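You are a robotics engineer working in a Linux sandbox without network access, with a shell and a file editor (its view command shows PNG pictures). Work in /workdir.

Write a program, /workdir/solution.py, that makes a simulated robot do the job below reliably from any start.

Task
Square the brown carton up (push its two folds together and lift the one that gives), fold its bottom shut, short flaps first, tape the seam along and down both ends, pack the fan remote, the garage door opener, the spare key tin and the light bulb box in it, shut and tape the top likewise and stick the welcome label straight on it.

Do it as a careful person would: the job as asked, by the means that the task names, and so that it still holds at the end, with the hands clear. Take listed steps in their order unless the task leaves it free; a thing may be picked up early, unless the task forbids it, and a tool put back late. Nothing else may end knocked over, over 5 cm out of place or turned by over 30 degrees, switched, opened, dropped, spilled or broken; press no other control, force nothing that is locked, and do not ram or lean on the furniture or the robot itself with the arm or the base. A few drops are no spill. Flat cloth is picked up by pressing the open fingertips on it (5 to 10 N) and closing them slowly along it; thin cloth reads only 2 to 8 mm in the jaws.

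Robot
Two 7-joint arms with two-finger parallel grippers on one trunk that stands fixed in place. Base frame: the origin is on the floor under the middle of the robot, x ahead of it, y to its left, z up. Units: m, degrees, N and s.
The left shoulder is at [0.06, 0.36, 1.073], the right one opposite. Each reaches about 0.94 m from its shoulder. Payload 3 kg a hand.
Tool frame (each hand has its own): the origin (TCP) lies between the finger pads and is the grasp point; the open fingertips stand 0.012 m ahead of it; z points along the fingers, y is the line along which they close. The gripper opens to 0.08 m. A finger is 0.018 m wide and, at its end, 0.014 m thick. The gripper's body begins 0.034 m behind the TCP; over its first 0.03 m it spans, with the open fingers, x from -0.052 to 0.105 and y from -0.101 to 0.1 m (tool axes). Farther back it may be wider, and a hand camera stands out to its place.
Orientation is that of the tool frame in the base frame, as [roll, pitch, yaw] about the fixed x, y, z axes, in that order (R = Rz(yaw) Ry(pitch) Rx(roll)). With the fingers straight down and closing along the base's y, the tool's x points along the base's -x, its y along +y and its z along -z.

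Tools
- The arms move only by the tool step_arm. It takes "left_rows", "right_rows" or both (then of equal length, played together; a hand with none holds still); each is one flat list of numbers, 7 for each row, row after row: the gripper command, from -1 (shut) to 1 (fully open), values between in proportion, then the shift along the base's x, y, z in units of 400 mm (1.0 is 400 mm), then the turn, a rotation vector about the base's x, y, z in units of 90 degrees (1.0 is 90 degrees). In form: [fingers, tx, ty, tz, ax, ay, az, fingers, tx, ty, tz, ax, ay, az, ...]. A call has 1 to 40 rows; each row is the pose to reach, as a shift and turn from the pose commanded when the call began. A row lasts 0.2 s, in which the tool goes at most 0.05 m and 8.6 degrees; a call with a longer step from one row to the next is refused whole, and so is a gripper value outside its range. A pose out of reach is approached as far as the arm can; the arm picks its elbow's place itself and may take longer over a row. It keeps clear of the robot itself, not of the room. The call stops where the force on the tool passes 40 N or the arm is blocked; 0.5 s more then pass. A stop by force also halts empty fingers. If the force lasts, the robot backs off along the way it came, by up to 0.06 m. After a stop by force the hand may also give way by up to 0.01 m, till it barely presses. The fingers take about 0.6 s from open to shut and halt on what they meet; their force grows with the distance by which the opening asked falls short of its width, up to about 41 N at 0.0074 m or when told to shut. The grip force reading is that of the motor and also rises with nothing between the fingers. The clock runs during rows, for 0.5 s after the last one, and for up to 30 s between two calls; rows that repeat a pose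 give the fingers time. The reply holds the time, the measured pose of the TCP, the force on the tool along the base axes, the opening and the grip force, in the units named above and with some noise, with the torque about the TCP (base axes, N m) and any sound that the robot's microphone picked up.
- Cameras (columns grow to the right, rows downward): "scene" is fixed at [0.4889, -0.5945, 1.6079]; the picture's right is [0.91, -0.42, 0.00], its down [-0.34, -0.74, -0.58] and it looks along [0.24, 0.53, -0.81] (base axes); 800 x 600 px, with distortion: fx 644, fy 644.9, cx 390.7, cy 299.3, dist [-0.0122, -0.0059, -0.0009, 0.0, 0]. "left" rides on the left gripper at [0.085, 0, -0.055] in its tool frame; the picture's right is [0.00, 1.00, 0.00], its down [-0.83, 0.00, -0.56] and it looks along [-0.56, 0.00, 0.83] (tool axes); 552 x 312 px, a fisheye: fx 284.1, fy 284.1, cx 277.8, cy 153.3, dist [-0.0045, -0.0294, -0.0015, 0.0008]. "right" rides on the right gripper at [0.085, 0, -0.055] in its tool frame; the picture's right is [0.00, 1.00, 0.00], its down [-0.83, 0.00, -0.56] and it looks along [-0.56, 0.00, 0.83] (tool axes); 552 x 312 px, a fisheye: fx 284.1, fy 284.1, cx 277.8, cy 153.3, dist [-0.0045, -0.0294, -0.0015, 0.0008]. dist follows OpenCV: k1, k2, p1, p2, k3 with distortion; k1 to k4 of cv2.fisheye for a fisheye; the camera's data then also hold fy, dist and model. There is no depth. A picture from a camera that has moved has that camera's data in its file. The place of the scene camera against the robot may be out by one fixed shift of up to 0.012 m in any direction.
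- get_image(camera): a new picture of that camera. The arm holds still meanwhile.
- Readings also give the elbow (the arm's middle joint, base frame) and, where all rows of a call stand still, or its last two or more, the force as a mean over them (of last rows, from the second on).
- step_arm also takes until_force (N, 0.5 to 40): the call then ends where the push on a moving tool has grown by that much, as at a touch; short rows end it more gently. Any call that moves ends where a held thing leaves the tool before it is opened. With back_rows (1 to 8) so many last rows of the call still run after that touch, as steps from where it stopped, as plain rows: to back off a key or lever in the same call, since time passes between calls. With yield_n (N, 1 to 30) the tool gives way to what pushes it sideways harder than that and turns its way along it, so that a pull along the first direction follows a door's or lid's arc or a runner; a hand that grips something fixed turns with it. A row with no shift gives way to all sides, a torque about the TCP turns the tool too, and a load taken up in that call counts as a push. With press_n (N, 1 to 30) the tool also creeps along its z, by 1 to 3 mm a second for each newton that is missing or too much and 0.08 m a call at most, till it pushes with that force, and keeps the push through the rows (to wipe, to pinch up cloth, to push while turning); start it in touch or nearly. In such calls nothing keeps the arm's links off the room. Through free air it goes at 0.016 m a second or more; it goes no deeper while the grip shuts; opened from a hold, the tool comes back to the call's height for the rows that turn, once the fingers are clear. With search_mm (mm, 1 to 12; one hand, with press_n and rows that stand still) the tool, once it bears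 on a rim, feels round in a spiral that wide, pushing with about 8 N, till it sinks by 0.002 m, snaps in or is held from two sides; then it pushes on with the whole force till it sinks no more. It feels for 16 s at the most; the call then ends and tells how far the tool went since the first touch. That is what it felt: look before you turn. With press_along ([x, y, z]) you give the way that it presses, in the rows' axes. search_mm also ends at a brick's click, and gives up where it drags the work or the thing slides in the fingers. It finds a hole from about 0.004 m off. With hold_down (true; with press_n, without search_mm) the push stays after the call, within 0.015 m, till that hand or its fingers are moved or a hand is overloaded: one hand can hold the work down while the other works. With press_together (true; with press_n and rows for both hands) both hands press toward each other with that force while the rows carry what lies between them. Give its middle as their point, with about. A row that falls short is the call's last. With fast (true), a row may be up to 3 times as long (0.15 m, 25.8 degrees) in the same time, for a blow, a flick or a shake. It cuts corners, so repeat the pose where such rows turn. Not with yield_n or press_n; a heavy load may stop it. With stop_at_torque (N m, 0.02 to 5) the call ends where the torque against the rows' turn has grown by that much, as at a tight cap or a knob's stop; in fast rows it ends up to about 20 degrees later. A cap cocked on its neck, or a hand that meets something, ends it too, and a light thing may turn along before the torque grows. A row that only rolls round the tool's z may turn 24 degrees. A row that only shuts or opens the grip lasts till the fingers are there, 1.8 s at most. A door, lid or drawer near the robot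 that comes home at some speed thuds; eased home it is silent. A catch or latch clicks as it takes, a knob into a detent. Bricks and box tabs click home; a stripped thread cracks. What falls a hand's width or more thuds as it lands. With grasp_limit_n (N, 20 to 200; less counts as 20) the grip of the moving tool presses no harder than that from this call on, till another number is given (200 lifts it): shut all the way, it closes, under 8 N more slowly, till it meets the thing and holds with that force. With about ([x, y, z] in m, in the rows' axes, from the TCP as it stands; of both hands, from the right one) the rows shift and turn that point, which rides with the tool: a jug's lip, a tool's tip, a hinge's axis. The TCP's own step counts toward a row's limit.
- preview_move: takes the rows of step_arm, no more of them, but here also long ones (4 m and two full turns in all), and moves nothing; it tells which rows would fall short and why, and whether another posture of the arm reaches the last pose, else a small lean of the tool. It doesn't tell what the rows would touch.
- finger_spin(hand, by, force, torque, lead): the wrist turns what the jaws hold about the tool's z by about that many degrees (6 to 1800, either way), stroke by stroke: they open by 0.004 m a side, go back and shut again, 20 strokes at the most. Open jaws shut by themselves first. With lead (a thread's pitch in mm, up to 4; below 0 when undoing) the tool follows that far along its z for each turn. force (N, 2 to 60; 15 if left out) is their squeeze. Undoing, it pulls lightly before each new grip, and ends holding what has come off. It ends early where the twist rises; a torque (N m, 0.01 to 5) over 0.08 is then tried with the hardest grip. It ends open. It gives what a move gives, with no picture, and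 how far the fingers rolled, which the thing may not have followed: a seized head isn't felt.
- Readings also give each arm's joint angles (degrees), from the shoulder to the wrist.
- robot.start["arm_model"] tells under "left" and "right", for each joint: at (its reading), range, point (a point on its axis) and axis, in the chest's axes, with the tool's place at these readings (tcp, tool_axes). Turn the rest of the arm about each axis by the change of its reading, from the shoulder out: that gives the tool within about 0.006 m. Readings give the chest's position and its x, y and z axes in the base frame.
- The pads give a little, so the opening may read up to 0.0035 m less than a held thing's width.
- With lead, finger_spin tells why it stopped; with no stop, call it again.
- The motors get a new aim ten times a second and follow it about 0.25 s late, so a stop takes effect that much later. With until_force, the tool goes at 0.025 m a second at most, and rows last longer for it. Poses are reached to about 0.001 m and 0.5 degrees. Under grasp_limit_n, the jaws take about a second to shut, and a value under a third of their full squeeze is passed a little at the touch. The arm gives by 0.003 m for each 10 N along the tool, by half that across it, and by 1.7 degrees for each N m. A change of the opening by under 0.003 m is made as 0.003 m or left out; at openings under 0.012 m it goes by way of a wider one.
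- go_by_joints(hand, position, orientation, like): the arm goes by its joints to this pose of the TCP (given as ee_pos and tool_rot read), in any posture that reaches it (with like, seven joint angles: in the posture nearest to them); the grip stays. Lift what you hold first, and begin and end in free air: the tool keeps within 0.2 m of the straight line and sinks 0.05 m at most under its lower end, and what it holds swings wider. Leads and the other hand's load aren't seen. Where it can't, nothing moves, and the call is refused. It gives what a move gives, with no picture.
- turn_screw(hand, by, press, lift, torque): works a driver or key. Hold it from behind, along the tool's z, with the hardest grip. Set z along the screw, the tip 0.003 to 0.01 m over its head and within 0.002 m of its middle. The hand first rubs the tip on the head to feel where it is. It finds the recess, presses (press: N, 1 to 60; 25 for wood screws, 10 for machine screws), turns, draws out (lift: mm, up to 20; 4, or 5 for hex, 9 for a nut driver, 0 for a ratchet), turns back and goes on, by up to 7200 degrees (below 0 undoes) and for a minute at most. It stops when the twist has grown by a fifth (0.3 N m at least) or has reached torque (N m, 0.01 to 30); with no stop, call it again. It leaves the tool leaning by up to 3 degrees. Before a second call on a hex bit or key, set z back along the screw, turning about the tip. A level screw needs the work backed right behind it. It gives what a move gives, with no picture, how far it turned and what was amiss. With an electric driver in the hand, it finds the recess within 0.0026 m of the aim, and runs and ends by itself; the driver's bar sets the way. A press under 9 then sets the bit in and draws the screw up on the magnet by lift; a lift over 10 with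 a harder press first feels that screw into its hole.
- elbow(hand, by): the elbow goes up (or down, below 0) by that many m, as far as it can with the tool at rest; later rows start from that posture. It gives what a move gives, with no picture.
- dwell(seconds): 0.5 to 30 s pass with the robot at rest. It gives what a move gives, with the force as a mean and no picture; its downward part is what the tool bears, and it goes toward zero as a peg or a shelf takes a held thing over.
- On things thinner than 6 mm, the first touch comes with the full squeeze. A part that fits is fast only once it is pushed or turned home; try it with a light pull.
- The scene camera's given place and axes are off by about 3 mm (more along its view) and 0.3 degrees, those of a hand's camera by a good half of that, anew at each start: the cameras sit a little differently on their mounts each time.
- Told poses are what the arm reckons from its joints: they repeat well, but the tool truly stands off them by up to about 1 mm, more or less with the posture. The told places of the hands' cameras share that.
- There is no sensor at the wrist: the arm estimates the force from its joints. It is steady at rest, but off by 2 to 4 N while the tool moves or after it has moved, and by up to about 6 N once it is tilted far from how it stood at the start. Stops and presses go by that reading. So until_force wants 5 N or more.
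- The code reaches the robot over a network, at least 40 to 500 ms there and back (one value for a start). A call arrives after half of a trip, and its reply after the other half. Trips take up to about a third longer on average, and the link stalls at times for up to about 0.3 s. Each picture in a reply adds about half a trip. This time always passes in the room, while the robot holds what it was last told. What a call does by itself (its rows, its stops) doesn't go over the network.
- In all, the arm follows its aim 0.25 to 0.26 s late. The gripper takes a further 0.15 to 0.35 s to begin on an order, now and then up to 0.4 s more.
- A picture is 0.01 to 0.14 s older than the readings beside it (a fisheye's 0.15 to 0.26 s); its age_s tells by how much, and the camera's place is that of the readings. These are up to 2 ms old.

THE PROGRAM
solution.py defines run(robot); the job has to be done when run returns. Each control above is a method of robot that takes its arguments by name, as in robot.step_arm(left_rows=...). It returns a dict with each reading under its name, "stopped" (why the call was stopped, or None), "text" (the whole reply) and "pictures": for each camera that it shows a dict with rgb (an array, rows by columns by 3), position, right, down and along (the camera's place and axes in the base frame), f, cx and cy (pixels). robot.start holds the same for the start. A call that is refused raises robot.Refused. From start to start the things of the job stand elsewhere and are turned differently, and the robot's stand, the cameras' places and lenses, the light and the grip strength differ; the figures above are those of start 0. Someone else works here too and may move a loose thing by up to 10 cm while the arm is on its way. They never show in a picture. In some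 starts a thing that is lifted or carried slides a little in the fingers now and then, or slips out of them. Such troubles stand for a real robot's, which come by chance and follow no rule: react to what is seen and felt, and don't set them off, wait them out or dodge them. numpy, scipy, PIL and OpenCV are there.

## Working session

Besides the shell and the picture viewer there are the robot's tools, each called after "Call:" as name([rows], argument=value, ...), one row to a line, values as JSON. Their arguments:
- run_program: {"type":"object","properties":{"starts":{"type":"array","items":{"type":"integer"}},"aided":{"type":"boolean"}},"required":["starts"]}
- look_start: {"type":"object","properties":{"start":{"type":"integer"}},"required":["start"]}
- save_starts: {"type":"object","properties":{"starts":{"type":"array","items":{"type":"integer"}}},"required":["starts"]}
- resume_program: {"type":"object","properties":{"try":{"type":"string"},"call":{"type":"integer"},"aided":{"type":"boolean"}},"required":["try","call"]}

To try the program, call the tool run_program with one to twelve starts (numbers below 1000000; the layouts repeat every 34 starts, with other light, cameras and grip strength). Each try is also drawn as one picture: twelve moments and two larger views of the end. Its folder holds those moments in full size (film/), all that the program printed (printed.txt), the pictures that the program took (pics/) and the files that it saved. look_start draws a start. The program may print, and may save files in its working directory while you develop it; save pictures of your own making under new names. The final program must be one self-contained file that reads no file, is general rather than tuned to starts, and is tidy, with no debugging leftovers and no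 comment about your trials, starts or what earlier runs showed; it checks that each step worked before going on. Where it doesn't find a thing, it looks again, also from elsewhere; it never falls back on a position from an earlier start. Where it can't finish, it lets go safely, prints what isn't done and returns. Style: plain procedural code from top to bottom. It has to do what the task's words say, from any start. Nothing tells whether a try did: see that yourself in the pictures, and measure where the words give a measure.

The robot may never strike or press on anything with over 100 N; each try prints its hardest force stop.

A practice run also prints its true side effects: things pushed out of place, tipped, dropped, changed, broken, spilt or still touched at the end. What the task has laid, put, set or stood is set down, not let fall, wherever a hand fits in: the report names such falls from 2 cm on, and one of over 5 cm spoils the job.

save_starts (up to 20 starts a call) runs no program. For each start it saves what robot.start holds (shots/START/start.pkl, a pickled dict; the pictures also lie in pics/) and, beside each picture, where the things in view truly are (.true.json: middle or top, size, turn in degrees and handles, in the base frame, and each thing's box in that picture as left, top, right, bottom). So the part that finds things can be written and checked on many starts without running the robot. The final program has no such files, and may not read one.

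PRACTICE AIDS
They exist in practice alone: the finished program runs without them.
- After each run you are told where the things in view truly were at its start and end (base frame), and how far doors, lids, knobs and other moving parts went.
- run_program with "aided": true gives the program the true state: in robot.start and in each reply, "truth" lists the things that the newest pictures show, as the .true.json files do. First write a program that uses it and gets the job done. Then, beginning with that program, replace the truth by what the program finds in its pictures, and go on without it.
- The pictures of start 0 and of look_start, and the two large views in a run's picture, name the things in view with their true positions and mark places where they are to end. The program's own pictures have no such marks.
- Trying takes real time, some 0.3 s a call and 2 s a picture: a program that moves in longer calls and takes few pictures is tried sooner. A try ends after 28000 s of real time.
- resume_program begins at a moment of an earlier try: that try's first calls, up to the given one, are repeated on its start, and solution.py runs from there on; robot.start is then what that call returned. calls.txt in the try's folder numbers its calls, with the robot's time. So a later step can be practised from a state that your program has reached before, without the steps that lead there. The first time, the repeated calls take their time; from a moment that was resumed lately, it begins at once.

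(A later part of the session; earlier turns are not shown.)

```bash
cd /workdir/w; sed -n 341,664p p3_carton.py
```

```text
        return at_height(fold - along * out, TABLE + TIP + 0.003 + up), frame(-UP, -along), 0.04

    def fold_gives():
        gap, idle = 0.004, force("left")
        for angle, newtons in ((2, 9), (4.5, 23)):
            while (idle - force("left")) @ along < newtons and gap > -0.036:
                gap -= 0.004
                go("right", lifter(angle, gap + 0.004), lifter(angle, gap), step=0.003, touch=True)
            rb(f'push {gap:.3f}')
        lift = (lifter(a, np.interp(a, [6, 22], [gap, -0.01])) for a in range(6, 39, 2))
        return ((idle - force("left")) @ along > 15 and go("right", *lift, step=0.008, touch=True, may_stop=True)
                and (idle - force("left")) @ along < 15)

    for hand, (p, R, opening) in zip(HANDS, (backstop(start, 0.012, 0.06), lifter(start, 0.012, 0.06))):
        reach(hand, p, R, height=0.97, opening=opening)
    move([backstop(start, 0.012, 0.004)], [lifter(start, 0.012, 0.004)], step=0.012)
    move([backstop(start)], [lifter(start, 0.004)], step=0.004, hold=1)
    if start < 10 and not fold_gives():
        go("right", lifter(2, 0.0), lifter(2, 0.02), step=0.008, may_stop=True)
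        move([backstop(2, 0.012), backstop(2, 0.012, 0.1)], [(None,), lifter(2, 0.012, 0.1)], may_stop=True)
        raise Failed("the carton's fold doesn't give")
    angles = range(100, max(start, 38), -4)[::-1]
    move([backstop(a) for a in angles], [lifter(a) for a in angles], step=0.008, touch=HANDS); rb(100)
    need(any(go("right", presser(100, 6), presser(100), step=0.002, turn=2, touch=True, may_stop=True) for _ in range(3)),
         "the hand can't get on top of the carton")
    go("left", backstop(100, 0.015, 0.01), backstop(100, 0.035, 0.12), backstop(100, 0.18, 0.29))
    go("right", *(presser(a) for a in range(103, 134, 3)), step=0.008, touch=True); rb(133)
    wait(8)
    go("right", *(presser(a, clear=0.006 + (133 - a) * 0.0007) for a in range(128, 90, -6)), step=0.012)
    shift("right", UP * 0.08)


def wall_angle():
    """Find the carton that lies on its side, and tell how far its short walls have risen."""
    slants = (0, 30, 60, 87)
    number = see_carton(*map(tube_shape, slants))
    return round(90 - slants[number] - S.skew)


def open_carton():
    angle = 0
    for level in (0, 0.001, -0.001, 0.002, 0, 0):
        if angle < 10:
            fetch_flat()
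            angle, S.box = 2, (S.places[FLAT][0] - S.places[FLAT][1] * 0.08, S.places[FLAT][1])
        tried(square_up, angle, level)
        angle = wall_angle(); dbg('ANGLE', angle)
        if angle > 78:
            return
    raise Failed("the carton won't open")


# ---------------------------------------------------------------- turning the carton over

def roll(middle, half, across, angle, to):
    """Clamp the carton between both hands at a middle, roll it a quarter turn away about that line and set it down."""
    def hands(point, turn, out):
        poses = []
        for hand in HANDS:
            R = rot(across, turn) @ frame(-SIDE[hand] * across, UP) @ rot(Y, -15)
            poses.append((point + SIDE[hand] * across * (half + out + 0.0015) - R[:, 2] * TIP, R, 0.04))
        return poses

    def both(*stations, **options):
        move(*zip(*(hands(*station) for station in stations)), **options)

    both((middle + UP * 0.06, angle, 0.13), (middle, angle, 0.1)); qq()
    both((middle, angle, 0.012), step=0.02)
    both((middle, angle, -0.005), step=0.006, hold=1, touch=HANDS)
    both((at_height(middle, 0.955), angle, -0.005), (at_height(to, 0.955), angle + 90, -0.005),
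         (to + UP * 0.008, angle + 90, -0.005), step=0.02, turn=6, touch=HANDS)
    both((to, angle + 90, -0.005), step=0.004, hold=1, touch=HANDS); rb('rolled'); qq()
    both((to, angle + 90, 0.012), (to + UP * 0.08, min(angle + 90, 20), 0.05), step=0.015)


def stand_tube_up():
    need(abs(wall_angle() - 90) < 20, "the carton's walls have sprung back")
    centre, along = S.box
    away = left_of(along)
    roll(at_height(centre - away * 0.015, 0.864), HALF_LENGTH, -along, -35, at_height(FOLD_SPOT + away * 0.04, 0.886))
    S.box = FOLD_SPOT, along


def tip_on_end():
    see_carton(box_shape(BOTTOM_RIM, "shut"))
    centre, along = S.box
    roll(at_height(centre - along * 0.04, 0.894), HALF_WIDTH, left_of(along), -80, at_height(PACK_SPOT + along * 0.062, 0.894))
    S.box = PACK_SPOT, along


def tip_upright():
    see_carton(upended_shape)
    centre, along = S.box
    roll(at_height(centre + along * 0.007, 0.894), HALF_WIDTH, left_of(along), -90, at_height(PACK_SPOT + along * 0.04, 0.825))
    S.box = PACK_SPOT, along


# ---------------------------------------------------------------- flaps

def fold_short_flaps(rim):
    """With the seam across, push both short flaps in and bend each far down, so that it springs back to level."""
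    centre, along = S.box
    toward_robot = -left_of(along)

    def finger(hand, fold, up=0.0, back=0.0):
        inward = along * SIDE[hand]
        dip = np.interp(fold, [0, 60, 115, 170], [55, 50, 45, 82])
        rise = inward * sin(dip) + UP * cos(dip)
        R = frame(inward * cos(dip) - UP * sin(dip), toward_robot * cos(27) - rise * sin(27))
        flap, outside = inward * sin(fold) + UP * cos(fold), UP * sin(fold) - inward * cos(fold)
        thickness = 0.002 + 0.009 * abs(R[:, 0] @ outside) + 0.014 * abs(R[:, 1] @ outside)
        tip = (at_height(centre - inward * (0.112 + back), rim - 0.004 + up) - toward_robot * 0.01
               + flap * np.interp(fold, [0, 90, 115], [0.06, 0.04, 0.035]) + outside * thickness)
        return tip - R[:, 2] * TIP, R, 0.0

    def both(*stations, **options):
        return move(*([finger(hand, *station) for station in stations] for hand in HANDS), **options)

    both((0, 0.06, 0.12), (0, 0, 0.1))
    both((0, 0, 0.015), step=0.02)
    both(*((fold,) for fold in range(5, 116, 10)), step=0.01, touch=HANDS)
    for hand in HANDS:
        go(hand, *(finger(hand, fold) for fold in np.linspace(115, 162, 8)), step=0.005, turn=5, touch=True)
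        wait(6); rb('short', hand)
        go(hand, *(finger(hand, fold) for fold in np.linspace(162, 115, 6)), step=0.01, touch=True)
    both((100,), (85,), (85, 0.13), step=0.02)


def pinch_card(hand):
    jaws(hand, 0); rb('pinch', hand)
    need(0.0008 < width(hand) < 0.008, "the flap isn't between the fingers")


def turn_box(rim, spot, yaw):
    """Pinch a standing long flap from above and slide the carton to a spot, its seam along yaw."""
    centre, along = S.box

    def pinch(share, up=0.0):
        seam = rot(UP, share * wrap(yaw - yaw_of(along))) @ along
        return at_height(centre + (spot - centre) * share - left_of(seam) * 0.0815, rim + 0.066 + up), frame(-UP, -seam)

    reach("right", *pinch(0, 0.06), height=rim + 0.16, opening=0.05)
    ease("right", pinch(0))
    pinch_card("right")
    go("right", *map(pinch, np.linspace(0, 1, 15)[1:]), turn=6)
    jaws("right", 0.04)
    shift("right", UP * 0.09)
    S.box = spot, heading(wrap(yaw + 45, 180) - 45)


def slide_box(rim, spot, yaw):
    """Slide the carton, its long flaps down, to a spot, its seam along yaw."""
    centre, along = S.box
    slide_carton(at_height(centre, rim + 0.06), frame(-UP, -along), centre, spot, wrap(yaw - yaw_of(along)))
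    S.box = spot, heading(yaw)


def crease_long_flaps(rim, sides):
    """With the seam ahead, pinch each long flap from its near end and bend it over until it stays half shut."""
    centre, along = S.box
    across, ahead = left_of(along), frame(along, UP)

    def pinch(side, fold, out=0.0):
        bent = rot(along, side * fold)
        return at_height(centre + side * across * 0.0815 - along * (0.097 + out), rim) + bent @ UP * 0.07, bent @ ahead

    swing("left", at_height(centre - along * 0.15 + across * 0.3, 1.12), ahead, POINTING_POSTURE)
    go("left", (at_height(centre - along * 0.15 + across * 0.22, rim + 0.08),))
    for side in sides:
        go("left", (*pinch(side, 0, 0.05), 0.04), pinch(side, 0), step=0.025)
        pinch_card("left")
        go("left", *(pinch(side, fold) for fold in np.linspace(0, 72, 11)[1:]), hold=1, touch=True)
        wait(6)
        go("left", *(pinch(side, fold) for fold in (64, 56, 48, 42)))
        jaws("left", 0.02)
        go("left", pinch(side, 42, 0.05))
    go("left", (at_height(centre - along * 0.15, rim + 0.16),), (at_height(centre - along * 0.15 + across * 0.3, 1.15), ahead))
    swing("left", *watch_pose("left", centre), (*UPRIGHT_POSTURE, 0))


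# ---------------------------------------------------------------- taping

TAPE_END = 0.047                # how far down the walls the tape goes: the two strips must not meet


def hold_flaps_shut(top):
    """Press both long flaps down with a finger each, and twist them against each other till the carton is square."""
    centre, along = S.box
    twist = np.clip(7 * S.skew, -20, 20)

    def fingers(turn, z):
        ahead = rot(UP, turn) @ along
        R = frame(lean(ahead, 35), ahead)
        return at_height(centre - along * 0.055, z) - R[:, 2] * TIP, R

    reach("left", *fingers(-twist / 2, top + 0.1), height=top + 0.15, opening=0.08)
    go("left", fingers(-twist / 2, top + 0.014), step=0.015, touch=True)
    jaws("left", 0.028, touch=True)
    go("left", fingers(-twist / 2, top + 0.002), step=0.005, touch=True)
    press("left", 20, -UP)
    z = S.aim["left"][0][2] - TIP * cos(35)
    press("left", 20, -UP, fingers(twist / 2, z), turn=2, hold_down=True); rb('shut', 'left')
    need(abs(pose("left")[0][2] - top - 0.014) < 0.006, "the long flaps don't lie shut")


def hold_box_down(hand, top, ahead):
    """Press on the shut carton beside its long edge, so that it can't slide."""
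    centre, along = S.box
    outward = SIDE[hand] * left_of(along)
    R = frame(lean(-outward, 35), outward)
    p = at_height(centre + along * ahead + outward * 0.064, top + 0.012) - R[:, 2] * TIP
    go(hand, (p + outward * 0.12 + UP * 0.1, R, 0.04), (p + outward * 0.02 + UP * 0.03,), (p,))
    press(hand, 25, -UP, hold_down=True); rb('held', hand); qq()
    need(abs(pose(hand)[0][2] - top - 0.014) < 0.008, "the carton isn't under the hand")


def tape_seam(top):
    """Roll the tape up the far end, along the seam and down the near end, and cut it."""
    centre, along = S.box
    across, roller = left_of(along), ROLLER.copy()

    def gun(place, tilt):
        R = frame(across, UP) @ rot(UP, -tilt)
        return place - R @ roller, R @ GRIP_LEAN

    def feel(face, outward):
        """Press the roller on a face and tell how far out it stands from where it was thought to be."""
        press("right", 8, -outward, hold=16, touch=True)
        p, R = pose("right")
        off = (p + R @ GRIP_LEAN.T @ roller - face) @ outward - ROLLER_RADIUS; rb('feel %.4f' % off)
        need(abs(off) < 0.012, "the tape gun's roller doesn't meet the carton")
        return off

    def round_edge(edge, radius, bearings, tilts):
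        return [gun(edge + radius * (UP * cos(b) + along * sin(b)), t) for b, t in zip(bearings, tilts)]

    def run_along(*waypoints, step=0.005, **options):
        go("right", *waypoints, step=step, turn=4, touch=True, **options); rb('run', 'right')

    far = at_height(centre + along * HALF_LENGTH, top)
    start = far + along * (ROLLER_RADIUS + 0.008) - UP * TAPE_END
    poised = gun(at_height(start - across * 0.24 - along * 0.13, 0.88), 0)
    go("right", (at_height(S.aim["right"][0], 0.95),), (poised[0] - across * 0.06,), poised); qq(); gg('poised', ('right',))
    go("right", gun(far - across * 0.16 - along * 0.08 + UP * 0.03, 0), gun(at_height(start, top + 0.025), 0)); qq()
    go("right", gun(start, 0), step=0.012); qq()
    far = far + along * feel(far, along)
    for out in (0.0, -0.005, -0.01):
        S.heard = ""
        run_along(*(gun(far + along * out - UP * down, 0) for down in (TAPE_END, TAPE_END - 0.014)), hold=1)
        if "rip" in S.heard:
            break
        run_along(gun(start + UP * 0.014, 0), gun(start, 0))
    need("rip" in S.heard, "the tape doesn't stick")
    run_along(gun(far + along * out - UP * 0.005, 0))
    run_along(gun(far + along * 0.005 + UP * 0.021, 0), gun(far - along * 0.02 + UP * 0.021, 0))
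    roller[0] -= feel(far, UP)
    run_along(gun(far - along * 0.055 + UP * 0.0095, 0), step=0.008)
    need(width("right") < 0.0235, "the tape gun's roller is caught")
    shift("left", UP * 0.07)
    shift("left", across * 0.15)
    hold_box_down("left", top, -0.03)
    near = far - along * 2 * HALF_LENGTH
    run_along(gun(near + along * 0.008 + UP * 0.009, 20), step=0.008); qq()
    run_along(*round_edge(near - UP * 0.007, 0.017, range(-10, -91, -20), range(28, 73, 11)),
              gun(near - along * 0.017 - UP * 0.014, 72), hold=1); qq()
    S.unbroken = "snap" not in S.heard
    near = near - along * feel(near, -along)
    end = near - along * 0.0075 - UP * (TAPE_END - 0.005)
    run_along(gun(at_height(end, top - 0.014), 72), gun(end, 72), step=0.004, hold=2); qq()
    S.heard = ""
    for tilt, deeper, up in ((56, 2, 0), (48, 4, 0), (43, 5, 0), (38, 5, 0), (38, 3, 12), (38, 0, 40)):
        if "snap" not in S.heard:
            run_along(gun(end + (along * deeper + UP * up) / 1000, tilt), hold=1)
    need("snap" in S.heard, "the tape isn't cut")
    shift("right", -along * 0.03, step=0.005)
    shift("left", UP * 0.06)
    go("right", gun(end - along * 0.035 - across * 0.15 + UP * 0.05, 30), poised, (poised[0] - across * 0.06, DOWN)); qq()


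def tape(rim, gun_place):
    S.unbroken = False
    hold_flaps_shut(rim + 0.002)
    take_gun()
    tape_seam(rim + 0.002)
    put_gun(*gun_place)


def is_taped(rim):
    """Whether the tape lies along the seam and down both ends."""
    centre, along = S.box

    def covered(view, line):
        """How much of a line is browner than the card to its sides."""
        colour = read(view, view["colour"], line[:, None] + left_of(along) * vec(-0.045, -0.01, 0.01, 0.045)[:, None])
        brown = np.log(colour[..., 0] / colour[..., 2])
        return (brown[:, 1:3].max(1) > brown[:, ::3].mean(1) + 0.1).mean()

    shares = [max(covered(view, at_height(centre, rim) + along * np.linspace(-0.1, 0.1, 21)[:, None]) for view in S.views)]
    for hand, end in zip(HANDS, (-along, along)):
        wall = at_height(centre + end * HALF_LENGTH, rim - 0.025)
        view = look_from(hand, wall + end * 0.07 + left_of(along) * SIDE[hand] * 0.15 + UP * 0.11, wall, -UP, 1.12); qq(hand)
        shares.append(covered(view, wall + UP * np.linspace(-0.015, 0.015, 11)[:, None]))
        shift(hand, UP * 0.1)
    dbg('TAPE', np.round(shares, 2))
    return min(shares) > 0.7


def shut_face(rim, gun_place):
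    """Look at the face that is up and do what it calls for next, till it is shut and taped."""
    for _ in range(9):
        stage = see_face(rim); dbg('stage', stage)
        spot = (FOLD_SPOT, -90) if stage == "open" else (TAPE_SPOT, SEAM_YAW)
        if stage == "shut" and S.unbroken and is_taped(rim):
            return
        if not box_is_at(*spot):
            tried(slide_box if STAGES[stage][1] else turn_box, rim, *spot)
        elif stage == "open":
            tried(fold_short_flaps, rim)
        elif stage in ("short flaps in", "half creased"):
            tried(crease_long_flaps, rim, (-1,) if stage == "half creased" else (1, -1))
        else:
            see(GUN, 0.3)
            tried(tape, rim, gun_place)
    raise Failed("the carton's flaps can't be shut and taped")
```

```bash
cd /workdir/w; cat p4_pack.py p5_label.py p6_run.py; cat dw.py mk.sh ed.py sum.sh pr.sh
```

```text
# ---------------------------------------------------------------- packing

RELAY_SPOTS = [vec(x, y, 0) for y in (-0.19, -0.175, -0.16, -0.145) for x in (0.6, 0.57, 0.64, 0.68)]
CARTON_FLOOR = 0.745
HAND_OFFSET = 0.016             # of the TCP from the carton's middle, when the hand is inside it

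# In the order of packing: place across the carton, height above its floor, side of the hand's camera.
# They make a narrow pile in the middle, which leaves room for the short flaps to be bent in.
PILE = {TIN: (-0.041, 0.0, 1), OPENER: (0.046, 0.0, -1), REMOTE: (-0.016, 0.024, 1), BULB: (-0.016, 0.044, 1)}
COLOURS = {TIN: "red", OPENER: "black", REMOTE: "grey", BULB: "yellow"}


def block(low, high, spacing=0.007):
    """Points that fill a block."""
    axes = [np.linspace(a, b, 1 + math.ceil((b - a) / spacing)) for a, b in zip(low, high)]
    return np.stack(np.meshgrid(*axes), -1).reshape(-1, 3)


def hand_points(opening):
    """Points on the fingers, the gripper's body and its camera, in the tool frame."""
    finger = np.vstack([block((-0.009, 0, -0.008), (0.009, 0.014, TIP)), block((-0.01, 0, -0.034), (0.01, 0.027, -0.012))])
    finger += Y * opening / 2
    return np.vstack([finger, finger * (1, -1, 1), block((-0.032, -0.101, -0.09), (0.032, 0.101, -0.034), 0.014),
                      block((-0.052, -0.045, -0.09), (0.11, 0.045, -0.034), 0.014)])


def obstacles(besides):
    """What stands on the table, each as its middle, direction and size: feeder, label, leaflet, carton, items."""
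    label, away = S.places[LABEL]
    things = [(label + away * 0.025, away, vec(0.118, 0.12, 0.075)), (label, away, vec(0.114, 0.076, 0.076)),
              (vec(S.far_side + 0.2, -0.25, 0), X, vec(0.2, 0.6, 0.4)), (*S.box, vec(0.235, 0.175, 0.19))]
    return things + [(*S.places[name], SIZES[name]) for name in PILE if name in S.places and name != besides]


def clearance(points, things):
    least = 1.0
    for centre, along, size in things:
        d = points - at_height(centre, TABLE)
        outside = np.column_stack([abs(d @ along) - size[0] / 2, abs(d @ left_of(along)) - size[1] / 2, d[:, 2] - size[2]])
        least = min(least, (np.linalg.norm(np.maximum(outside, 0), axis=1) + np.minimum(outside.max(1), 0)).min())
    return least


def item_points(name, centre, along):
    half = SIZES[name] / 2
    return at_height(centre, TABLE + half[2]) + block(-half, half, 0.012) @ np.array([along, left_of(along), UP])


def hand_for(p, R):
    """The hand that reaches a pose, the left by choice, or None."""
    for hand in HANDS if p[1] < 0.03 else HANDS[:1]:
        if -190 < wrist_for(hand, p, R[:, 0]) < 100 and 0.36 < stretch(hand, p, R) < 0.775:
            return hand


def best_grip(name, centre, along):
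    """The grip across an item's width that has most room around it: that room, and the pose."""
    size, things = SIZES[name], obstacles(name)
    hand, options = hand_points(size[1] + 0.022), [(-1.0, -1.0, None, None)]
    for tilt, slide, camera in itertools.product((0, 15, -15, 30), (0, -0.15, 0.15, -0.27, 0.27), (along, -along)):
        R = frame(lean(camera, tilt), camera)
        p = at_height(centre + along * slide * size[0], TABLE + size[2] / 2 + 0.007)
        awkward = abs(tilt) * 1e-4 + abs(slide) * 0.01
        if hand_for(p, R) and options[-1][0] < 0.012 - awkward:
            room = clearance(p + hand @ R.T, things)
            options.append(max(options[-1], (min(room, 0.012) - awkward, room, p, R), key=lambda option: option[0]))
    _, room, p, R = options[-1]
    return min(room, clearance(item_points(name, centre, along), things[:2]) + 0.002), p, R


def best_slide(name):
    """Where to press on a hemmed-in item with shut fingertips, and by how much to slide it to get a grip on it."""
    (centre, along), size, things = S.places[name], SIZES[name], obstacles(name)
    hand, body = hand_points(0), item_points(name, centre, along)
    presses = []
    for yaw, tilt, slide in itertools.product(range(0, 360, 15), (0, -20, 20, 35, 48), (0, -0.2, 0.2)):
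        R = frame(lean(heading(yaw), tilt), heading(yaw))
        p = at_height(centre + along * slide * size[0], TABLE + size[2] + 0.009 * sin(abs(tilt))) - R[:, 2] * TIP
        if hand_for(p, R):
            presses.append((min(clearance(p + hand @ R.T, things), 0.015) - abs(tilt) * 1e-4 - abs(slide) * 0.01, p, R))
    presses = sorted(presses, key=lambda option: -option[0])[:6]
    options, tight, shares = [], min(0.008, clearance(body, things) - 0.001), np.linspace(0, 1, 6)[1:]
    for distance, yaw in itertools.product((0.03, 0.055, 0.085, 0.12), range(0, 360, 20)):
        by = heading(yaw) * distance
        x, y, _ = centre + by
        if x > min(centre[0], 0.55) and y < S.left_side and clearance(np.vstack([body + by * k for k in shares]), things) > tight:
            room = best_grip(name, centre + by, along)[0]
            if room == -1:
                room = -0.1 * x
            for score, p, R in presses:
                if hand_for(p + by, R):
                    free = min(score, clearance(np.vstack([p + by * k + hand @ R.T for k in shares[::2]]), things))
                    options.append((3 * free + min(room, 0.016) - distance * 0.03, free, room, p, R, by))
    need(options, f"the {name} is hemmed in")
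    return max(options, key=lambda option: option[0])[1:]


def slide_item(name):
    _, _, p, R, by = best_slide(name)
    hand = min(hand_for(p, R), hand_for(p + by, R), key=lambda hand: hand != hand_for(p, R))
    make_way_for(hand)
    reach(hand, p + UP * 0.008, R, height=0.93, opening=0)
    press(hand, 8, -UP, hold=12)
    press(hand, 8, -UP, (S.aim[hand][0] + by,), hold=1, step=0.006)
    shift(hand, UP * 0.12)
    S.places[name] = S.places[name][0] + by, S.places[name][1]


def grip_item(hand, name, p, R):
    """Take an item across its width and lift it a little."""
    make_way_for(hand)
    reach(hand, p + UP * 0.05, R, height=0.93, opening=SIZES[name][1] + 0.022)
    ease(hand, (p,))
    grip(hand, name, SIZES[name][1])


def relay(name):
    """Bring an item to a free spot beside the carton, where the right hand can take it as it needs to."""
    (centre, along), size = S.places[name], SIZES[name]
    room, p, R = best_grip(name, centre, along)
    if room < 0.007 and (centre - S.box[0])[1] < 0.2 and S.box[0][1] > PACK_SPOT[1] - 0.05:
        see_carton(box_shape(TOP_RIM, "open"))
        turn_box(TOP_RIM, PACK_SPOT - Y * 0.11, SEAM_YAW)
        return see_carton(box_shape(TOP_RIM, "open"))
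    if room < 0.007:
        return slide_item(name)
    hand = hand_for(p, R)
    grip_item(hand, name, p, R)
    hand_at = hand_points(size[1] + 0.022) @ DOWN.T + UP * (TABLE + 0.017)
    taken_up = np.vstack([hand_at - X * 0.03, hand_at + X * 0.03, item_points(name, 0 * X, X)])
    spot = max(RELAY_SPOTS, key=lambda spot: min(0.012, clearance(spot + taken_up, obstacles(name))))
    turns = [rot(UP, yaw - yaw_of(along)) for yaw in (0, 180)]
    turn = min(turns, key=lambda Q: -(Q @ R)[0, 2] + 0.01 * (Q @ R)[0, 0])
    p, R = spot + turn @ (p - centre), turn @ R
    S.places[name] = spot, X
    go(hand, *way_to(hand, p + UP * 0.03, R, 0.89))
    set_down(hand, p, size[1] + 0.022)
    shift(hand, UP * 0.1)


def packing_grip(name):
    """The right hand's pose on an item for taking it into the carton, or None where that can't be had."""
    (centre, along), size, (place, _, side) = S.places[name], SIZES[name], PILE[name]
    camera = along * np.sign(-along[0])
    p = at_height(centre - camera * (HAND_OFFSET + place * side), TABLE + min(size[2] + 0.002, 0.03))
    R = frame(lean(camera, 10), camera)
    if p[1] < -0.13 and 0.52 < p[0] < 0.75 and -camera[0] > cos(30) and clearance(p + hand_points(size[1] + 0.022) @ R.T, obstacles(name)) > 0:
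        return p, R


def put_in_carton(name):
    (_, level, side), (middle, seam), (p, R) = PILE[name], S.box, packing_grip(name)
    grip_item("right", name, p, R)
    camera = left_of(seam) * side
    R = frame(lean(camera, 10), camera)
    p = at_height(middle - camera * HAND_OFFSET, max(0.781, CARTON_FLOOR + level + p[2] - TABLE + 0.001))
    go("right", *way_to("right", at_height(p + camera * 0.021, 0.985), R, 0.985))
    ease("right", (at_height(p + camera * 0.018, 0.935),), (at_height(p, 0.92),), (p + UP * 0.012,)); rb('low', 'right')
    set_down("right", p, SIZES[name][1] + 0.016)
    go("right", (p + UP * 0.02,), (at_height(p, 0.93),), (at_height(p, 1.0),), step=0.015)


def fetch_and_put(name):
    for _ in range(7):
        see(name)
        if packing_grip(name):
            return put_in_carton(name)
        relay(name)
    raise Failed(f"the {name} can't be brought to hand")


def seen_inside(name):
    """See to it that the open carton stands at its spot, and tell how much of its floor shows an item's colour."""
    for _ in range(4):
        see_carton(box_shape(TOP_RIM, "open"))
        if box_is_at(PACK_SPOT, SEAM_YAW):
            middle, seam = S.box
            view = look_from("right", at_height(middle - X * 0.03, 1.12), at_height(middle, 0.76), -X, 1.05)
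            floor = grid(np.arange(-0.1, 0.1, 0.003), np.arange(-0.075, 0.075, 0.003), [0.77])
            return share([view], COLOURS[name], placed(*middle[:2], yaw_of(seam), floor)[0])
        tried(turn_box, TOP_RIM, PACK_SPOT, SEAM_YAW)
    raise Failed("the carton won't slide into place")


def pack(name):
    """Bring an item to hand and lay it in the carton."""
    before = seen_inside(name)
    for _ in range(5):
        tried(fetch_and_put, name)
        after = seen_inside(name); dbg('INSIDE %.3f %.3f' % (before, after)); tt(name)
        if after > before + 0.025:
            del S.places[name]
            return
    raise Failed(f"the {name} isn't in the carton")
# ---------------------------------------------------------------- label

LABEL_PLACE = 0.04              # of its middle from the seam


def holds_label():
    jaws("left", 0); rb('label?', 'left')
    return width("left") > 0.00015


def take_label():
    """Pinch the end of the label that juts out of the feeder and peel it off."""
    centre, away = see(LABEL, 0.23)
    edge = at_height(centre - away * LABEL_LENGTH / 2, LABEL_HEIGHT)
    R = frame(lean(away, 55), left_of(away))

    def at(inward, up):
        return edge + away * inward + UP * up, R

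    reach("left", *at(-0.06, 0.08), height=1.0, opening=0.03); qq()
    go("left", at(-0.03, 0.01), at(0.008, 0), at(0.0134, 0.017), step=0.008); rb('in', 'left'); qq()
    need(holds_label(), "the label isn't in the fingers")
    go("left", at(0.009, 0.029), at(0, 0.048), at(-0.03, 0.078), at(-0.05, 0.13), step=0.006)


def stick_label(top):
    """Lay the label on the left flap, far end first, and rub it down."""
    centre, along = S.box
    across = left_of(along)
    end = at_height(centre + across * LABEL_PLACE + along * LABEL_LENGTH / 2, top)

    def laying(slopes, up=0.0):
        """The label with its far end on the carton, its thirds rising at these slopes."""
        p = end + UP * up + sum(n * (UP * sin(a) - along * cos(a)) for n, a in zip((0.038, 0.038, 0.03), slopes))
        return p, frame(lean(along, 90 - slopes[2]), across)

    def lay():
        p, R = laying((55, 47, 32), 0.04)
        go("left", (at_height(S.aim["left"][0], p[2] + 0.02),), (p + UP * 0.02, R), (p, R)); qq()
        go("left", laying((55, 47, 32), -0.002), step=0.006, hold=1)
        go("left", laying((30, 35, 40)), laying((10, 25, 50)), laying((0, 0, 60), 0.003), step=0.006)
        press("left", 8, -UP); rb('laid')
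        go("left", (S.aim["left"][0] + along * 0.005 + UP * 0.005, None, 0.012), hold=3)
        shift("left", -S.aim["left"][1][:, 2] * 0.1, step=0.006)
        return not holds_label()

    hold_box_down("right", top, 0.06)
    need(lay() or lay() or lay(), "the label clings to the finger")
    R = frame(lean(along, 20), across)
    for inward in (0.019, 0.057, 0.095):
        p = end - along * inward - R[:, 2] * TIP
        go("left", (p + UP * 0.04, R), step=0.02)
        ease("left", (p + UP * 0.007,))
        press("left", 10, -UP); rb('rub', 'left')
        shift("left", UP * 0.04)
    shift("right", UP * 0.08)


def label_carton():
    for _ in range(6):
        see_face(TOP_RIM)
        centre, along = S.box
        place = locate(look_down("left", at_height(centre, TOP_RIM), 0.27), LABEL, centre, 0.1, TOP_RIM + 0.003 - LABEL_HEIGHT)
        if place:
            dbg('LABEL', (place[0] - centre) @ along, (place[0] - centre) @ left_of(along), yaw_of(place[1]) - yaw_of(along)); tt(LABEL)
            return need(abs(place[1] @ along) > cos(8), "the label isn't straight")
        if not box_is_at(TAPE_SPOT, SEAM_YAW):
            tried(slide_box, TOP_RIM, TAPE_SPOT, SEAM_YAW)
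        elif tried(take_label):
            tried(stick_label, TOP_RIM + 0.002)
    raise Failed("the label isn't on the carton")
# ---------------------------------------------------------------- the job

def survey():
    S.places, S.gun_home, S.unbroken = {}, None, False
    S.mounts = {hand: np.zeros(6) for hand in HANDS}
    search(*LOOKS)
    calibrate()
    spread = np.array([S.places[name][0] for name in (LABEL, *PILE)])
    S.far_side, S.left_side = max(0.74, spread[:, 0].max()), spread[:, 1].max() + 0.03
    S.parking = parking_place()


def shut_bottom():
    attempt(stand_tube_up)
    shut_face(BOTTOM_RIM, S.parking)
    attempt(tip_on_end)
    attempt(tip_upright)


def shut_top():
    """The carton is first turned the other way round, which brings its front flap to the left for the label."""
    tried(turn_box, TOP_RIM, FOLD_SPOT, 90)
    shut_face(TOP_RIM, S.gun_home)


STEPS = [("finding the things", survey),
         ("putting the tape gun aside", lambda: bring_gun(*S.parking)),
         ("squaring the carton up", open_carton),
         ("shutting and taping the bottom", shut_bottom),
         *((f"packing the {name}", lambda name=name: pack(name)) for name in PILE),
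         ("shutting and taping the top", shut_top),
         ("sticking the label on", label_carton),
         ("putting the tape gun back", lambda: bring_gun(*S.gun_home))]


def run(robot):
    begin(robot)
    for number, (name, step) in enumerate(STEPS):
        try:
            stage(number, name); step()
        except (Failed, robot.Refused) as trouble:
            where(trouble); let_go()
            print(f"Stopped: {trouble}. Not done: {', '.join(name for name, _ in STEPS[number:])}.")
            return
    print("The carton is packed, taped and labelled.")

# ======================================================== DEV ONLY
import pickle
np.set_printoptions(precision=4, suppress=True, linewidth=170)
_note = note
def note(reading):
    _note(reading)
    if reading is S.robot.start: return
    odd = [l for l in reading['text'].split('\n') if l.strip() and not any(l.startswith(k + ':') for k in reading) and not l.startswith(('stops so', 'taken'))]
    for l in reading['text'].split('\n'):
        if l.startswith('heard'): print('   HEARD t%.0f' % reading['clock'], l[:100])
    if reading['stopped']: print('   STOP', reading['stopped'][:150])
    if odd and 'as much as was asked' not in odd[0]: print('   !!', *[o[:220] for o in odd])
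_move = move
def move(*a, **k):
    ok = False
    try:
        ok = _move(*a, **k); return ok
    finally:
        if not ok and not S.reading['stopped']: rb('   SHORT'); qq()
_begin = begin
def begin(robot):
    _begin(robot); S.T = {}
    for h in HANDS:
        if S.reading[h + '_finger_force'] > 8: S.opening[h] = 0
def picture(camera):
    r = S.robot.get_image(camera=camera)
    t = r.get('truth') or []
    if isinstance(t, dict): t = t.get('things', t)
    S.Tprev = getattr(S, 'Tnow', {}); S.Tnow = {x['name']: x for x in t}; S.T.update(S.Tnow)
    P = r['pictures'][camera]; S.nk = getattr(S, 'nk', 0) + 1
    Q = {k: v for k, v in P.items() if k != 'rgb'}; Q['png'] = cv2.imencode('.png', P['rgb'][..., ::-1])[1]
    Q.update(truth=S.Tnow, cam=camera, poses={h: pose(h) for h in HANDS})
    pickle.dump(Q, open('v%03d_%s.pkl' % (S.nk, camera), 'wb')); print('  pic', S.nk, camera)
    return P
def dbg(*a): print(*a)
def where(e):
    import traceback
    print('FAILED', repr(e)[:200], [f'{x.name}:{x.lineno}' for x in traceback.extract_tb(e.__traceback__)][1:]); rb(); qq()
def stage(number, name):
    print('=====', number, name, 't%.0f' % S.reading['clock'], 'call', S.calls)
    pickle.dump({k: v for k, v in vars(S).items() if k in KEEP}, open('state%d.pkl' % number, 'wb'))
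KEEP = ('mounts', 'places', 'carried', 'gun_home', 'far_side', 'left_side', 'parking', 'box', 'skew')
def err(name, c, a):
    T = S.Tnow
    if name == FLAT:
        if 'brown carton' not in T: return ''
        t = flat_true(T)
    else:
        v = T.get({GUN: 'red tape gun'}.get(name, name))
        if not v: return ''
        t = at_height(v['centre'], 0), heading(v['yaw'] + 90 * (name == LABEL))
    return 'err %s %.1f' % (((c - t[0])[:2] * 1e3).round(1), wrap(yaw_of(a) - yaw_of(t[1]), 180)) + (' z%.3f tilt %s' % (v['centre'][2], v['tilt']) if name in SIZES else '')
def boxerr():
    T = {**S.Tprev, **S.Tnow}
    try:
        c, e = box_true(T, yaw_of(S.box[1])); print('BOX', S.box[0][:2], 'yaw %.1f skew %.1f' % (yaw_of(S.box[1]), S.skew), 'err', ((S.box[0] - c)[:2] * 1e3).round(1), '%.1f' % wrap(yaw_of(S.box[1]) - yaw_of(e)), 'true skew', skew_true(T, e), end='')
    except Exception: print('BOX', S.box[0][:2], 'yaw %.1f skew %.1f' % (yaw_of(S.box[1]), S.skew), end='')
    state(T)
class Counting:
    def __init__(self, robot): self.r = robot; S.calls = 0
    def __getattr__(self, k):
        v = getattr(self.r, k)
        if k in ('start', 'Refused'): return v
        def f(**a):
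            out = v(**a); S.calls += 1; return out
        return f
def snap(name, c='scene', show=True):
    P = picture(c); cv2.imwrite(name + '.png', P['rgb'][..., ::-1]); T = S.Tnow; o = []
    for k, v in T.items():
        if k.startswith('brown carton ') and 'now' in v: o.append(''.join(w[0] for w in k.split()[2:]) + '=%g' % v['now'])
    if 'brown carton' in T: v = T['brown carton']; o.append(f"C{v['centre']} y{v['yaw']} t{v['tilt']}")
    if show: print('  [%s]' % name, ' '.join(sorted(o)))
    return T
def rb(tag='', *hs):
    r = S.reading
    print(tag, 't%.0f' % r['clock'], *[f"|{h[0]} {np.round(r[h+'_ee_pos'],3).tolist()} F{r[h+'_force']} w{r[h+'_grip_width']}" for h in hs or HANDS])
def qq(*hs): print('  q', *[np.round(S.reading[h + '_joint angles']).astype(int).tolist() for h in hs or HANDS])
def tt(*names):
    for n in names:
        v = S.Tnow.get(n); print('  ', n, v and {k: v[k] for k in v if k not in ('name', 'box')})
def flat_true(T):
    if 'brown carton' in T:
        v = T['brown carton']; e = heading(v['yaw']); return at_height(v['centre'], 0) + e * .08, e
    v = T['brown carton back wall']; e = -left_of(-vec(*v['axis'])); return at_height(v['centre'], 0) - e * .08, unit(e)
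def box_true(T, want):
    W = {k.split()[2]: v for k, v in T.items() if k.startswith('brown carton') and k.endswith('wall')}
    v = T['brown carton']; e = heading(v['yaw']); n = left_of(e)
    o = next(w for k, w in W.items()); c = at_height(v['centre'], 0)
    c = c + n * .0815 * np.sign((at_height(o['centre'], 0) - c) @ n)
    e = e * np.sign(e @ heading(want))
    c = c + e * .0815 * sin(skew_true(T, e)) * np.sign((c - at_height(v['centre'], 0)) @ left_of(e))
    return c, e
def ends(top, tag='e'):
    c, e = S.box
    p, R = viewpoint(at_height(c - e * .22 + Y * .12, top + .03), at_height(c - e * .11, top - .03), -UP)
    go('left', (at_height(p, 1.1), R), (p, R), may_stop=True); snap(tag + 'near', 'left', 0); go('left', (at_height(p, 1.15), R), may_stop=True)
    p, R = viewpoint(at_height(c + e * .17 - Y * .17, top + .06), at_height(c + e * .11, top - .03), -UP)
    go('right', (at_height(p, 1.1), R), (p, R), may_stop=True); snap(tag + 'far', 'right', 0); go('right', (at_height(p, 1.15), R), may_stop=True)
def skew_true(T, e):
    for k, v in T.items():
        if k.startswith('brown carton') and k.endswith('wall') and 'now' in v: return round((90 - v['now'] if k.split()[2] != 'back' else v['now'] - 90) * (1 if v['centre'][2] > .83 else -1), 1)
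    return 0
def state(T):
    o = [''.join(w[0] for w in k.split()[2:]) + '=%g' % v['now'] for k, v in T.items() if k.startswith('brown carton ') and 'now' in v]
    print(' ', *sorted(o))
def guarded(f):
    def run(robot):
        try: f(Counting(robot))
        except Exception as e: where(e)
        print(' \n' * 1100)
    return run
def load(path, **k):
    vars(S).update(pickle.load(open('/workdir/runs/' + path, 'rb'))); vars(S).update(k)
def gg(tag='', cams=('right', 'scene')):
    T = {}
    for c in cams: picture(c); T.update(S.Tnow)
    p, R = pose('right'); v = T.get('red tape gun')
    if v: print('   GUN', tag, 'centre', ((vec(*v['centre']) - p) @ R * 1000).round(0) - (-40, 17.5, 0), 'handle', ((vec(*v['handles'][0]) - p) @ R * 1000).round(0) - (54, 0, 0), 'ff', S.reading['right_finger_force'], 'M', S.reading['right_moment'], end='')
    state(T)
def resume(robot, path, number, first=None, last=99, **k):
    begin(robot); load(path, **k)
    for n, (name, step) in enumerate(STEPS):
        if number <= n <= last: stage(n, name); (first if first and n == number else step)()
#!/bin/bash
cd /workdir/w; parts=$(ls p[0-9]_*.py)
if [ "$1" = final ]; then for f in $parts; do cat $f; [ $f != $(echo $parts | awk '{print $NF}') ] && printf '\n\n'; done > ../solution.py; else (cat $parts dw.py ${1:-e1.py}; echo "run = guarded(run)") > ../solution.py; fi
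python -m pyflakes ../solution.py 2>/dev/null | grep -v redefinition | head; python -c "import ast;ast.parse(open('/workdir/solution.py').read())"
def sub(path, old, new, count=1):
    s = open(path).read(); assert old in s, (path, old[:60]); open(path, 'w').write(s.replace(old, new, count))
def between(path, a, b, new):
    s = open(path).read(); i = s.index(a); j = s.index(b, i) if b else len(s); open(path, 'w').write(s[:i] + new + s[j:])
P1, P2, P3, P4, P5, P6 = 'p1_base.py p2_vision.py p3_carton.py p4_pack.py p5_label.py p6_run.py'.split()
#!/bin/bash
# short summary of runs matching a prefix
for d in /workdir/runs/$1*; do echo "#### $d ff $(grep -m1 -oE 'ff [0-9.]+' $d/printed.txt)"; grep -v '^\s*$' $d/printed.txt | grep -E "${G:-^===== (4|8|9|10)|^FAILED|STOP|SHORT|!!|Stopped|TAPE|LABEL|HEARD.*(snap|thud)|packed,}" | grep -v 'as much as was asked' | cut -c1-${W:-150} | head -${N:-28}; done
#!/bin/bash
# print the non-blank printed lines of a run (default: last)
d=$(ls -d /workdir/runs/${1:-*}* | tail -1); grep -v '^\s*$' $d/printed.txt | cut -c1-${W:-190}
```

```bash
cd /workdir/w; cat off.py s10.py s11.py s9.py s3.py s4.py | cut -c1-220; ls /workdir/runs | tail -30; nproc; free -g | head -2; df -h /workdir | tail -1
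```

```text
import glob,json,pickle,sys,time
for f in sorted(glob.glob('/workdir/w/p[0-9]_*.py')): exec(compile(open(f).read(),f,'exec'))
np.set_printoptions(precision=4,suppress=True,linewidth=170)
def start(s): return pickle.load(open(f'/workdir/shots/{s}/start.pkl','rb'))
def tru(s):
    T={}
    for c in ['scene','left','right']:
        for t in json.load(open(f'/workdir/shots/{s}/pics/000_{c}.true.json'))['things']: T[t['name']]=t
    return T
def load(f):
    Q=pickle.load(open(f,'rb')); Q['rgb']=cv2.imdecode(Q['png'],1)[...,::-1].copy(); return Q
def sheet(ims,cols,w,out='/workdir/w/t.png'):
    ims=[cv2.resize(i,(w,int(i.shape[0]*w/i.shape[1])),interpolation=cv2.INTER_AREA if i.shape[1]>w else cv2.INTER_LINEAR) for i in ims]
    rows=[]
    for k in range(0,len(ims),cols):
        r=ims[k:k+cols]; h=max(i.shape[0] for i in r)
        r=[np.pad(i,((0,h-i.shape[0]),(0,0),(0,0))) for i in r]; r+=[np.zeros((h,w,3),np.uint8)]*(cols-len(r)); rows.append(np.hstack(r))
    cv2.imwrite(out,np.vstack(rows))
dbg=lambda *a: None
err=lambda *a: ''
exec(open('/workdir/w/off.py').read())
import re
for d in sorted(glob.glob('/workdir/runs/08[0148]*')):
    for f in sorted(glob.glob(d+'/v00[1-9]_*.pkl')):
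        Q=load(f); t=Q['truth'].get(BULB)
        if not t or f[-12:] not in ('001_left.pkl','06_right.pkl','07_right.pkl'): continue
        V=develop(Q); P=placed(*t['centre'][:2],t['yaw'],grid(np.arange(-.038,.038,.002),np.arange(-.015,.015,.002),[.778]))[0][None]
        c=np.log(read(V,V['colour'],P))[0]; raw=read(V,Q['rgb'].astype(np.float32),P)[0]
        if np.isnan(c).mean()>.3: continue
        print(f[14:],np.nanmedian(raw,0).round(0),*[np.nanpercentile(x,[10,50,90]).round(2) for x in (c.max(1),c[:,0]-c[:,1],c[:,1]-c[:,2])],'%.2f'%np.nanmean(read(V,V['yellow'],P)))
exec(open('/workdir/w/off.py').read())
for d in sorted(glob.glob('/workdir/runs/07[3-9]*'))+['/workdir/runs/088_start66']:
    last=None
    for f in sorted(glob.glob(d+'/v*.pkl')):
        t=pickle.load(open(f,'rb'))['truth'].get('red tape gun')
        if t and t['centre'][2]<.81 and (abs(t['centre'][2]-.769)>.002 or t['tilt']):
            s=str({k:t[k] for k in t if k not in('name','box')})
            if s!=last: print(f[14:],s)
            last=s
exec(open('/workdir/w/off.py').read())
import re
# re-evaluate all carton sightings of runs
from multiprocessing import Pool
def job(a):
    d,k,x,y,yaw,n,stage_=a
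    st=pickle.load(open(d+'/state2.pkl','rb'))
    V=[develop(remounted(Q,st['mounts'][Q['cam']])) for Q in (load(glob.glob(d+'/v%03d_*'%j)[0]) for j in (k-1,k))]
    shapes=[tube_shape(0),upended_shape]+[box_shape(r,s) for r in (BOTTOM_RIM,TOP_RIM) for s in ('open','short flaps in','creased','shut')]
    q=[[fit_outline(v,'card tape',s,(x,y,yaw,0),(5,4,3))[1] for v in V] for s in shapes]
    b=int(np.argmax(np.mean(q,1))); return d[-8:],k,b,np.round(q[b],2).tolist(),n
J=[]
for d in sorted(glob.glob('/workdir/runs/'+sys.argv[1]+'*')):
    for l in open(d+'/printed.txt'):
        m=re.match(r'  pic (\d+)',l)
        if m: k=int(m[1])
        if l.startswith('   carton'): n=max(map(float,re.findall(r'[\d.]+',l)))
        m=re.match(r'BOX \[\s*([-\d.]+)\s+([-\d.]+)\s*\] yaw ([-\d.]+)',l)
        if m: J.append((d,k,*map(float,m.groups()),n,0))
with Pool(6) as p:
    R=p.map(job,J)
for d in sorted({r[0] for r in R}): print(d,' '.join(f"{r[2]}:{r[4]}>{r[3][0]}/{r[3][1]}" for r in R if r[0]==d))
exec(open('/workdir/w/s1.py').read().split("if __name__")[0])
def allviews():
    yield from views()
    for s in range(34):
        for c in HANDS:
            Q=dict(start(s)['pictures'][c]); Q['name']=f'{s}/start_{c}'; yield s,Q
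COL=dict(grey=(90,90,90),card=(60,120,170),tape=(0,150,255),red=(0,0,255),yellow=(0,255,255),slate=(255,255,0),black=(120,0,120),blue=(255,0,0))
def classes(Q):
    o=np.zeros(Q['rgb'].shape,np.float32)
    for k,c in COL.items(): o+=np.nan_to_num(Q[k])[...,None]*c
    o[np.isnan(Q['card'])]=(0,80,0); return o.clip(0,255).astype(np.uint8)
exec(open('/workdir/w/s3.py').read())
def truth_of(T,name):
    if name==FLAT:
        if 'brown carton' not in T: return None
        v=T['brown carton']; e=heading(v['yaw']); return at_height(v['centre'],0)+e*.08,e
    v=T.get({GUN:'red tape gun'}.get(name,name))
    return v and (at_height(v['centre'],0),heading(v['yaw']+90*(name==LABEL)))
def visible(Q,name,t):
    L=LOOKS[name]; P=np.vstack(placed(*t[0][:2],yaw_of(t[1]),*L.parts)); return np.isfinite(read(Q,Q['card'],P[None])).mean()
def evaluate(names,V,radius=.3,verbose=True):
    R={}
    for s,Q in V:
        T=tru(s)
        for name in names:
            t=truth_of(T,name)
            if not t: continue
            vis=visible(Q,name,t); L=LOOKS[name]
            _,c,a,sc,q=locate(Q,name,vec(.65,.05 if name not in (GUN,FLAT) else -.35,0),radius); v=(*c[:2],yaw_of(a))
            d=vec(*v[:2],0)-t[0]; per=360 if name in (GUN,LABEL) else 180
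            R.setdefault(name,[]).append((Q['name'],vis,sc,q,d@t[1]*1e3,d@left_of(t[1])*1e3,wrap(v[2]-yaw_of(t[1]),per),np.linalg.norm(Q['position']-at_height(t[0],.76)),np.linalg.norm(c-t[0])*1e3))
    for name,r in R.items():
        A=np.array([x[1:] for x in r]); good=np.hypot(A[:,3],A[:,4])<12; full=A[:,0]==1
        print(name,'n',len(A),'full',full.sum(),'good',good.sum(),'full&bad',(full&~good).sum())
        G=A[good&full]
        N=G[G[:,6]<.4]; print('   near',len(N),'mean',N[:,3:6].mean(0).round(2),'sd',N[:,3:6].std(0).round(2),'prod',np.sort(N[:,1]*N[:,2])[:3].round(2))
        print('   score',np.percentile(G[:,1],[0,5,50]).round(2),'q',np.percentile(G[:,2],[0,5,50]).round(2),'mean',G[:,3:6].mean(0).round(2),'sd',G[:,3:6].std(0).round(2),'max',abs(G[:,3:6]).max(0).round(1))
        B=A[~good]
        if len(B): print('   wrong: score',np.sort(B[:,1])[-5:].round(2),'q',np.sort(B[:,2])[-5:].round(2),'prod',np.sort(B[:,1]*B[:,2])[-4:].round(2),'| good prod',np.sort(G[:,1]*G[:,2])[:4].round(2))
        if verbose:
            for x in r:
                if x[1]==1 and (np.hypot(x[4],x[5])>4+8*x[7] or abs(x[6])>4): print('     ',x[0],np.round(x[2:-1],2))
    return R
def crop(Q,c,z,half=.09,n=260,outl=(),img=None):
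    sp=np.linspace(-half,half,n); P=grid(c[0]-sp,c[1]-sp,[z])[:,:,0]
    im=np.nan_to_num(read(Q,(Q['rgb'][...,::-1] if img is None else img).astype(np.float32),P)).clip(0,255).astype(np.uint8).copy()
    for parts,col in outl:
        for part in parts:
            d=part-Q['position']; p=Q['position']+d*((z-Q['position'][2])/d[:,2:]); px=((c[:2]+half-p[:,:2])/(2*half)*(n-1))[:,::-1]
            cv2.polylines(im,[(cv2.convexHull(px.astype(np.float32))*16).astype(np.int32)],True,col,1,cv2.LINE_AA,4)
    cv2.putText(im,Q.get('name',''),(2,12),0,.4,(0,255,0),1); return im
def showthing(name,names,half=.09,cls=True):
    ims=[]
    for s,Q in allviews():
        if Q['name'] in names:
            develop(Q); t=truth_of(tru(s),name); L=LOOKS[name]
            v,q=fit_outline(Q,L.tints,lambda x,y,w:placed(x,y,w,*L.parts),(*t[0][:2],yaw_of(t[1])))
            ims.append(crop(Q,t[0],L.height,half,outl=[(placed(*t[0][:2],yaw_of(t[1]),*L.parts),(255,0,0)),(placed(*v,*L.parts),(0,255,0))]))
            if cls: ims.append(crop(Q,t[0],L.height,half,img=classes(Q)))
    return ims
078_start53
079_start53
080_start102
080_start104
080_start109
080_start121
081_start102
081_start104
081_start109
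081_start121
082_start104
083_start104
084_start102
084_start106
084_start117
084_start126
084_start41
084_start53
085_start53
086_start53
087_start106
088_start126
088_start50
088_start57
088_start64
088_start66
088_start71
088_start85
088_start96
089_start126
2
               total        used        free      shared  buff/cache   available
Mem:               3           0           3           0           0           3
/dev/vda        252G  3.9G   78G   5% /
```

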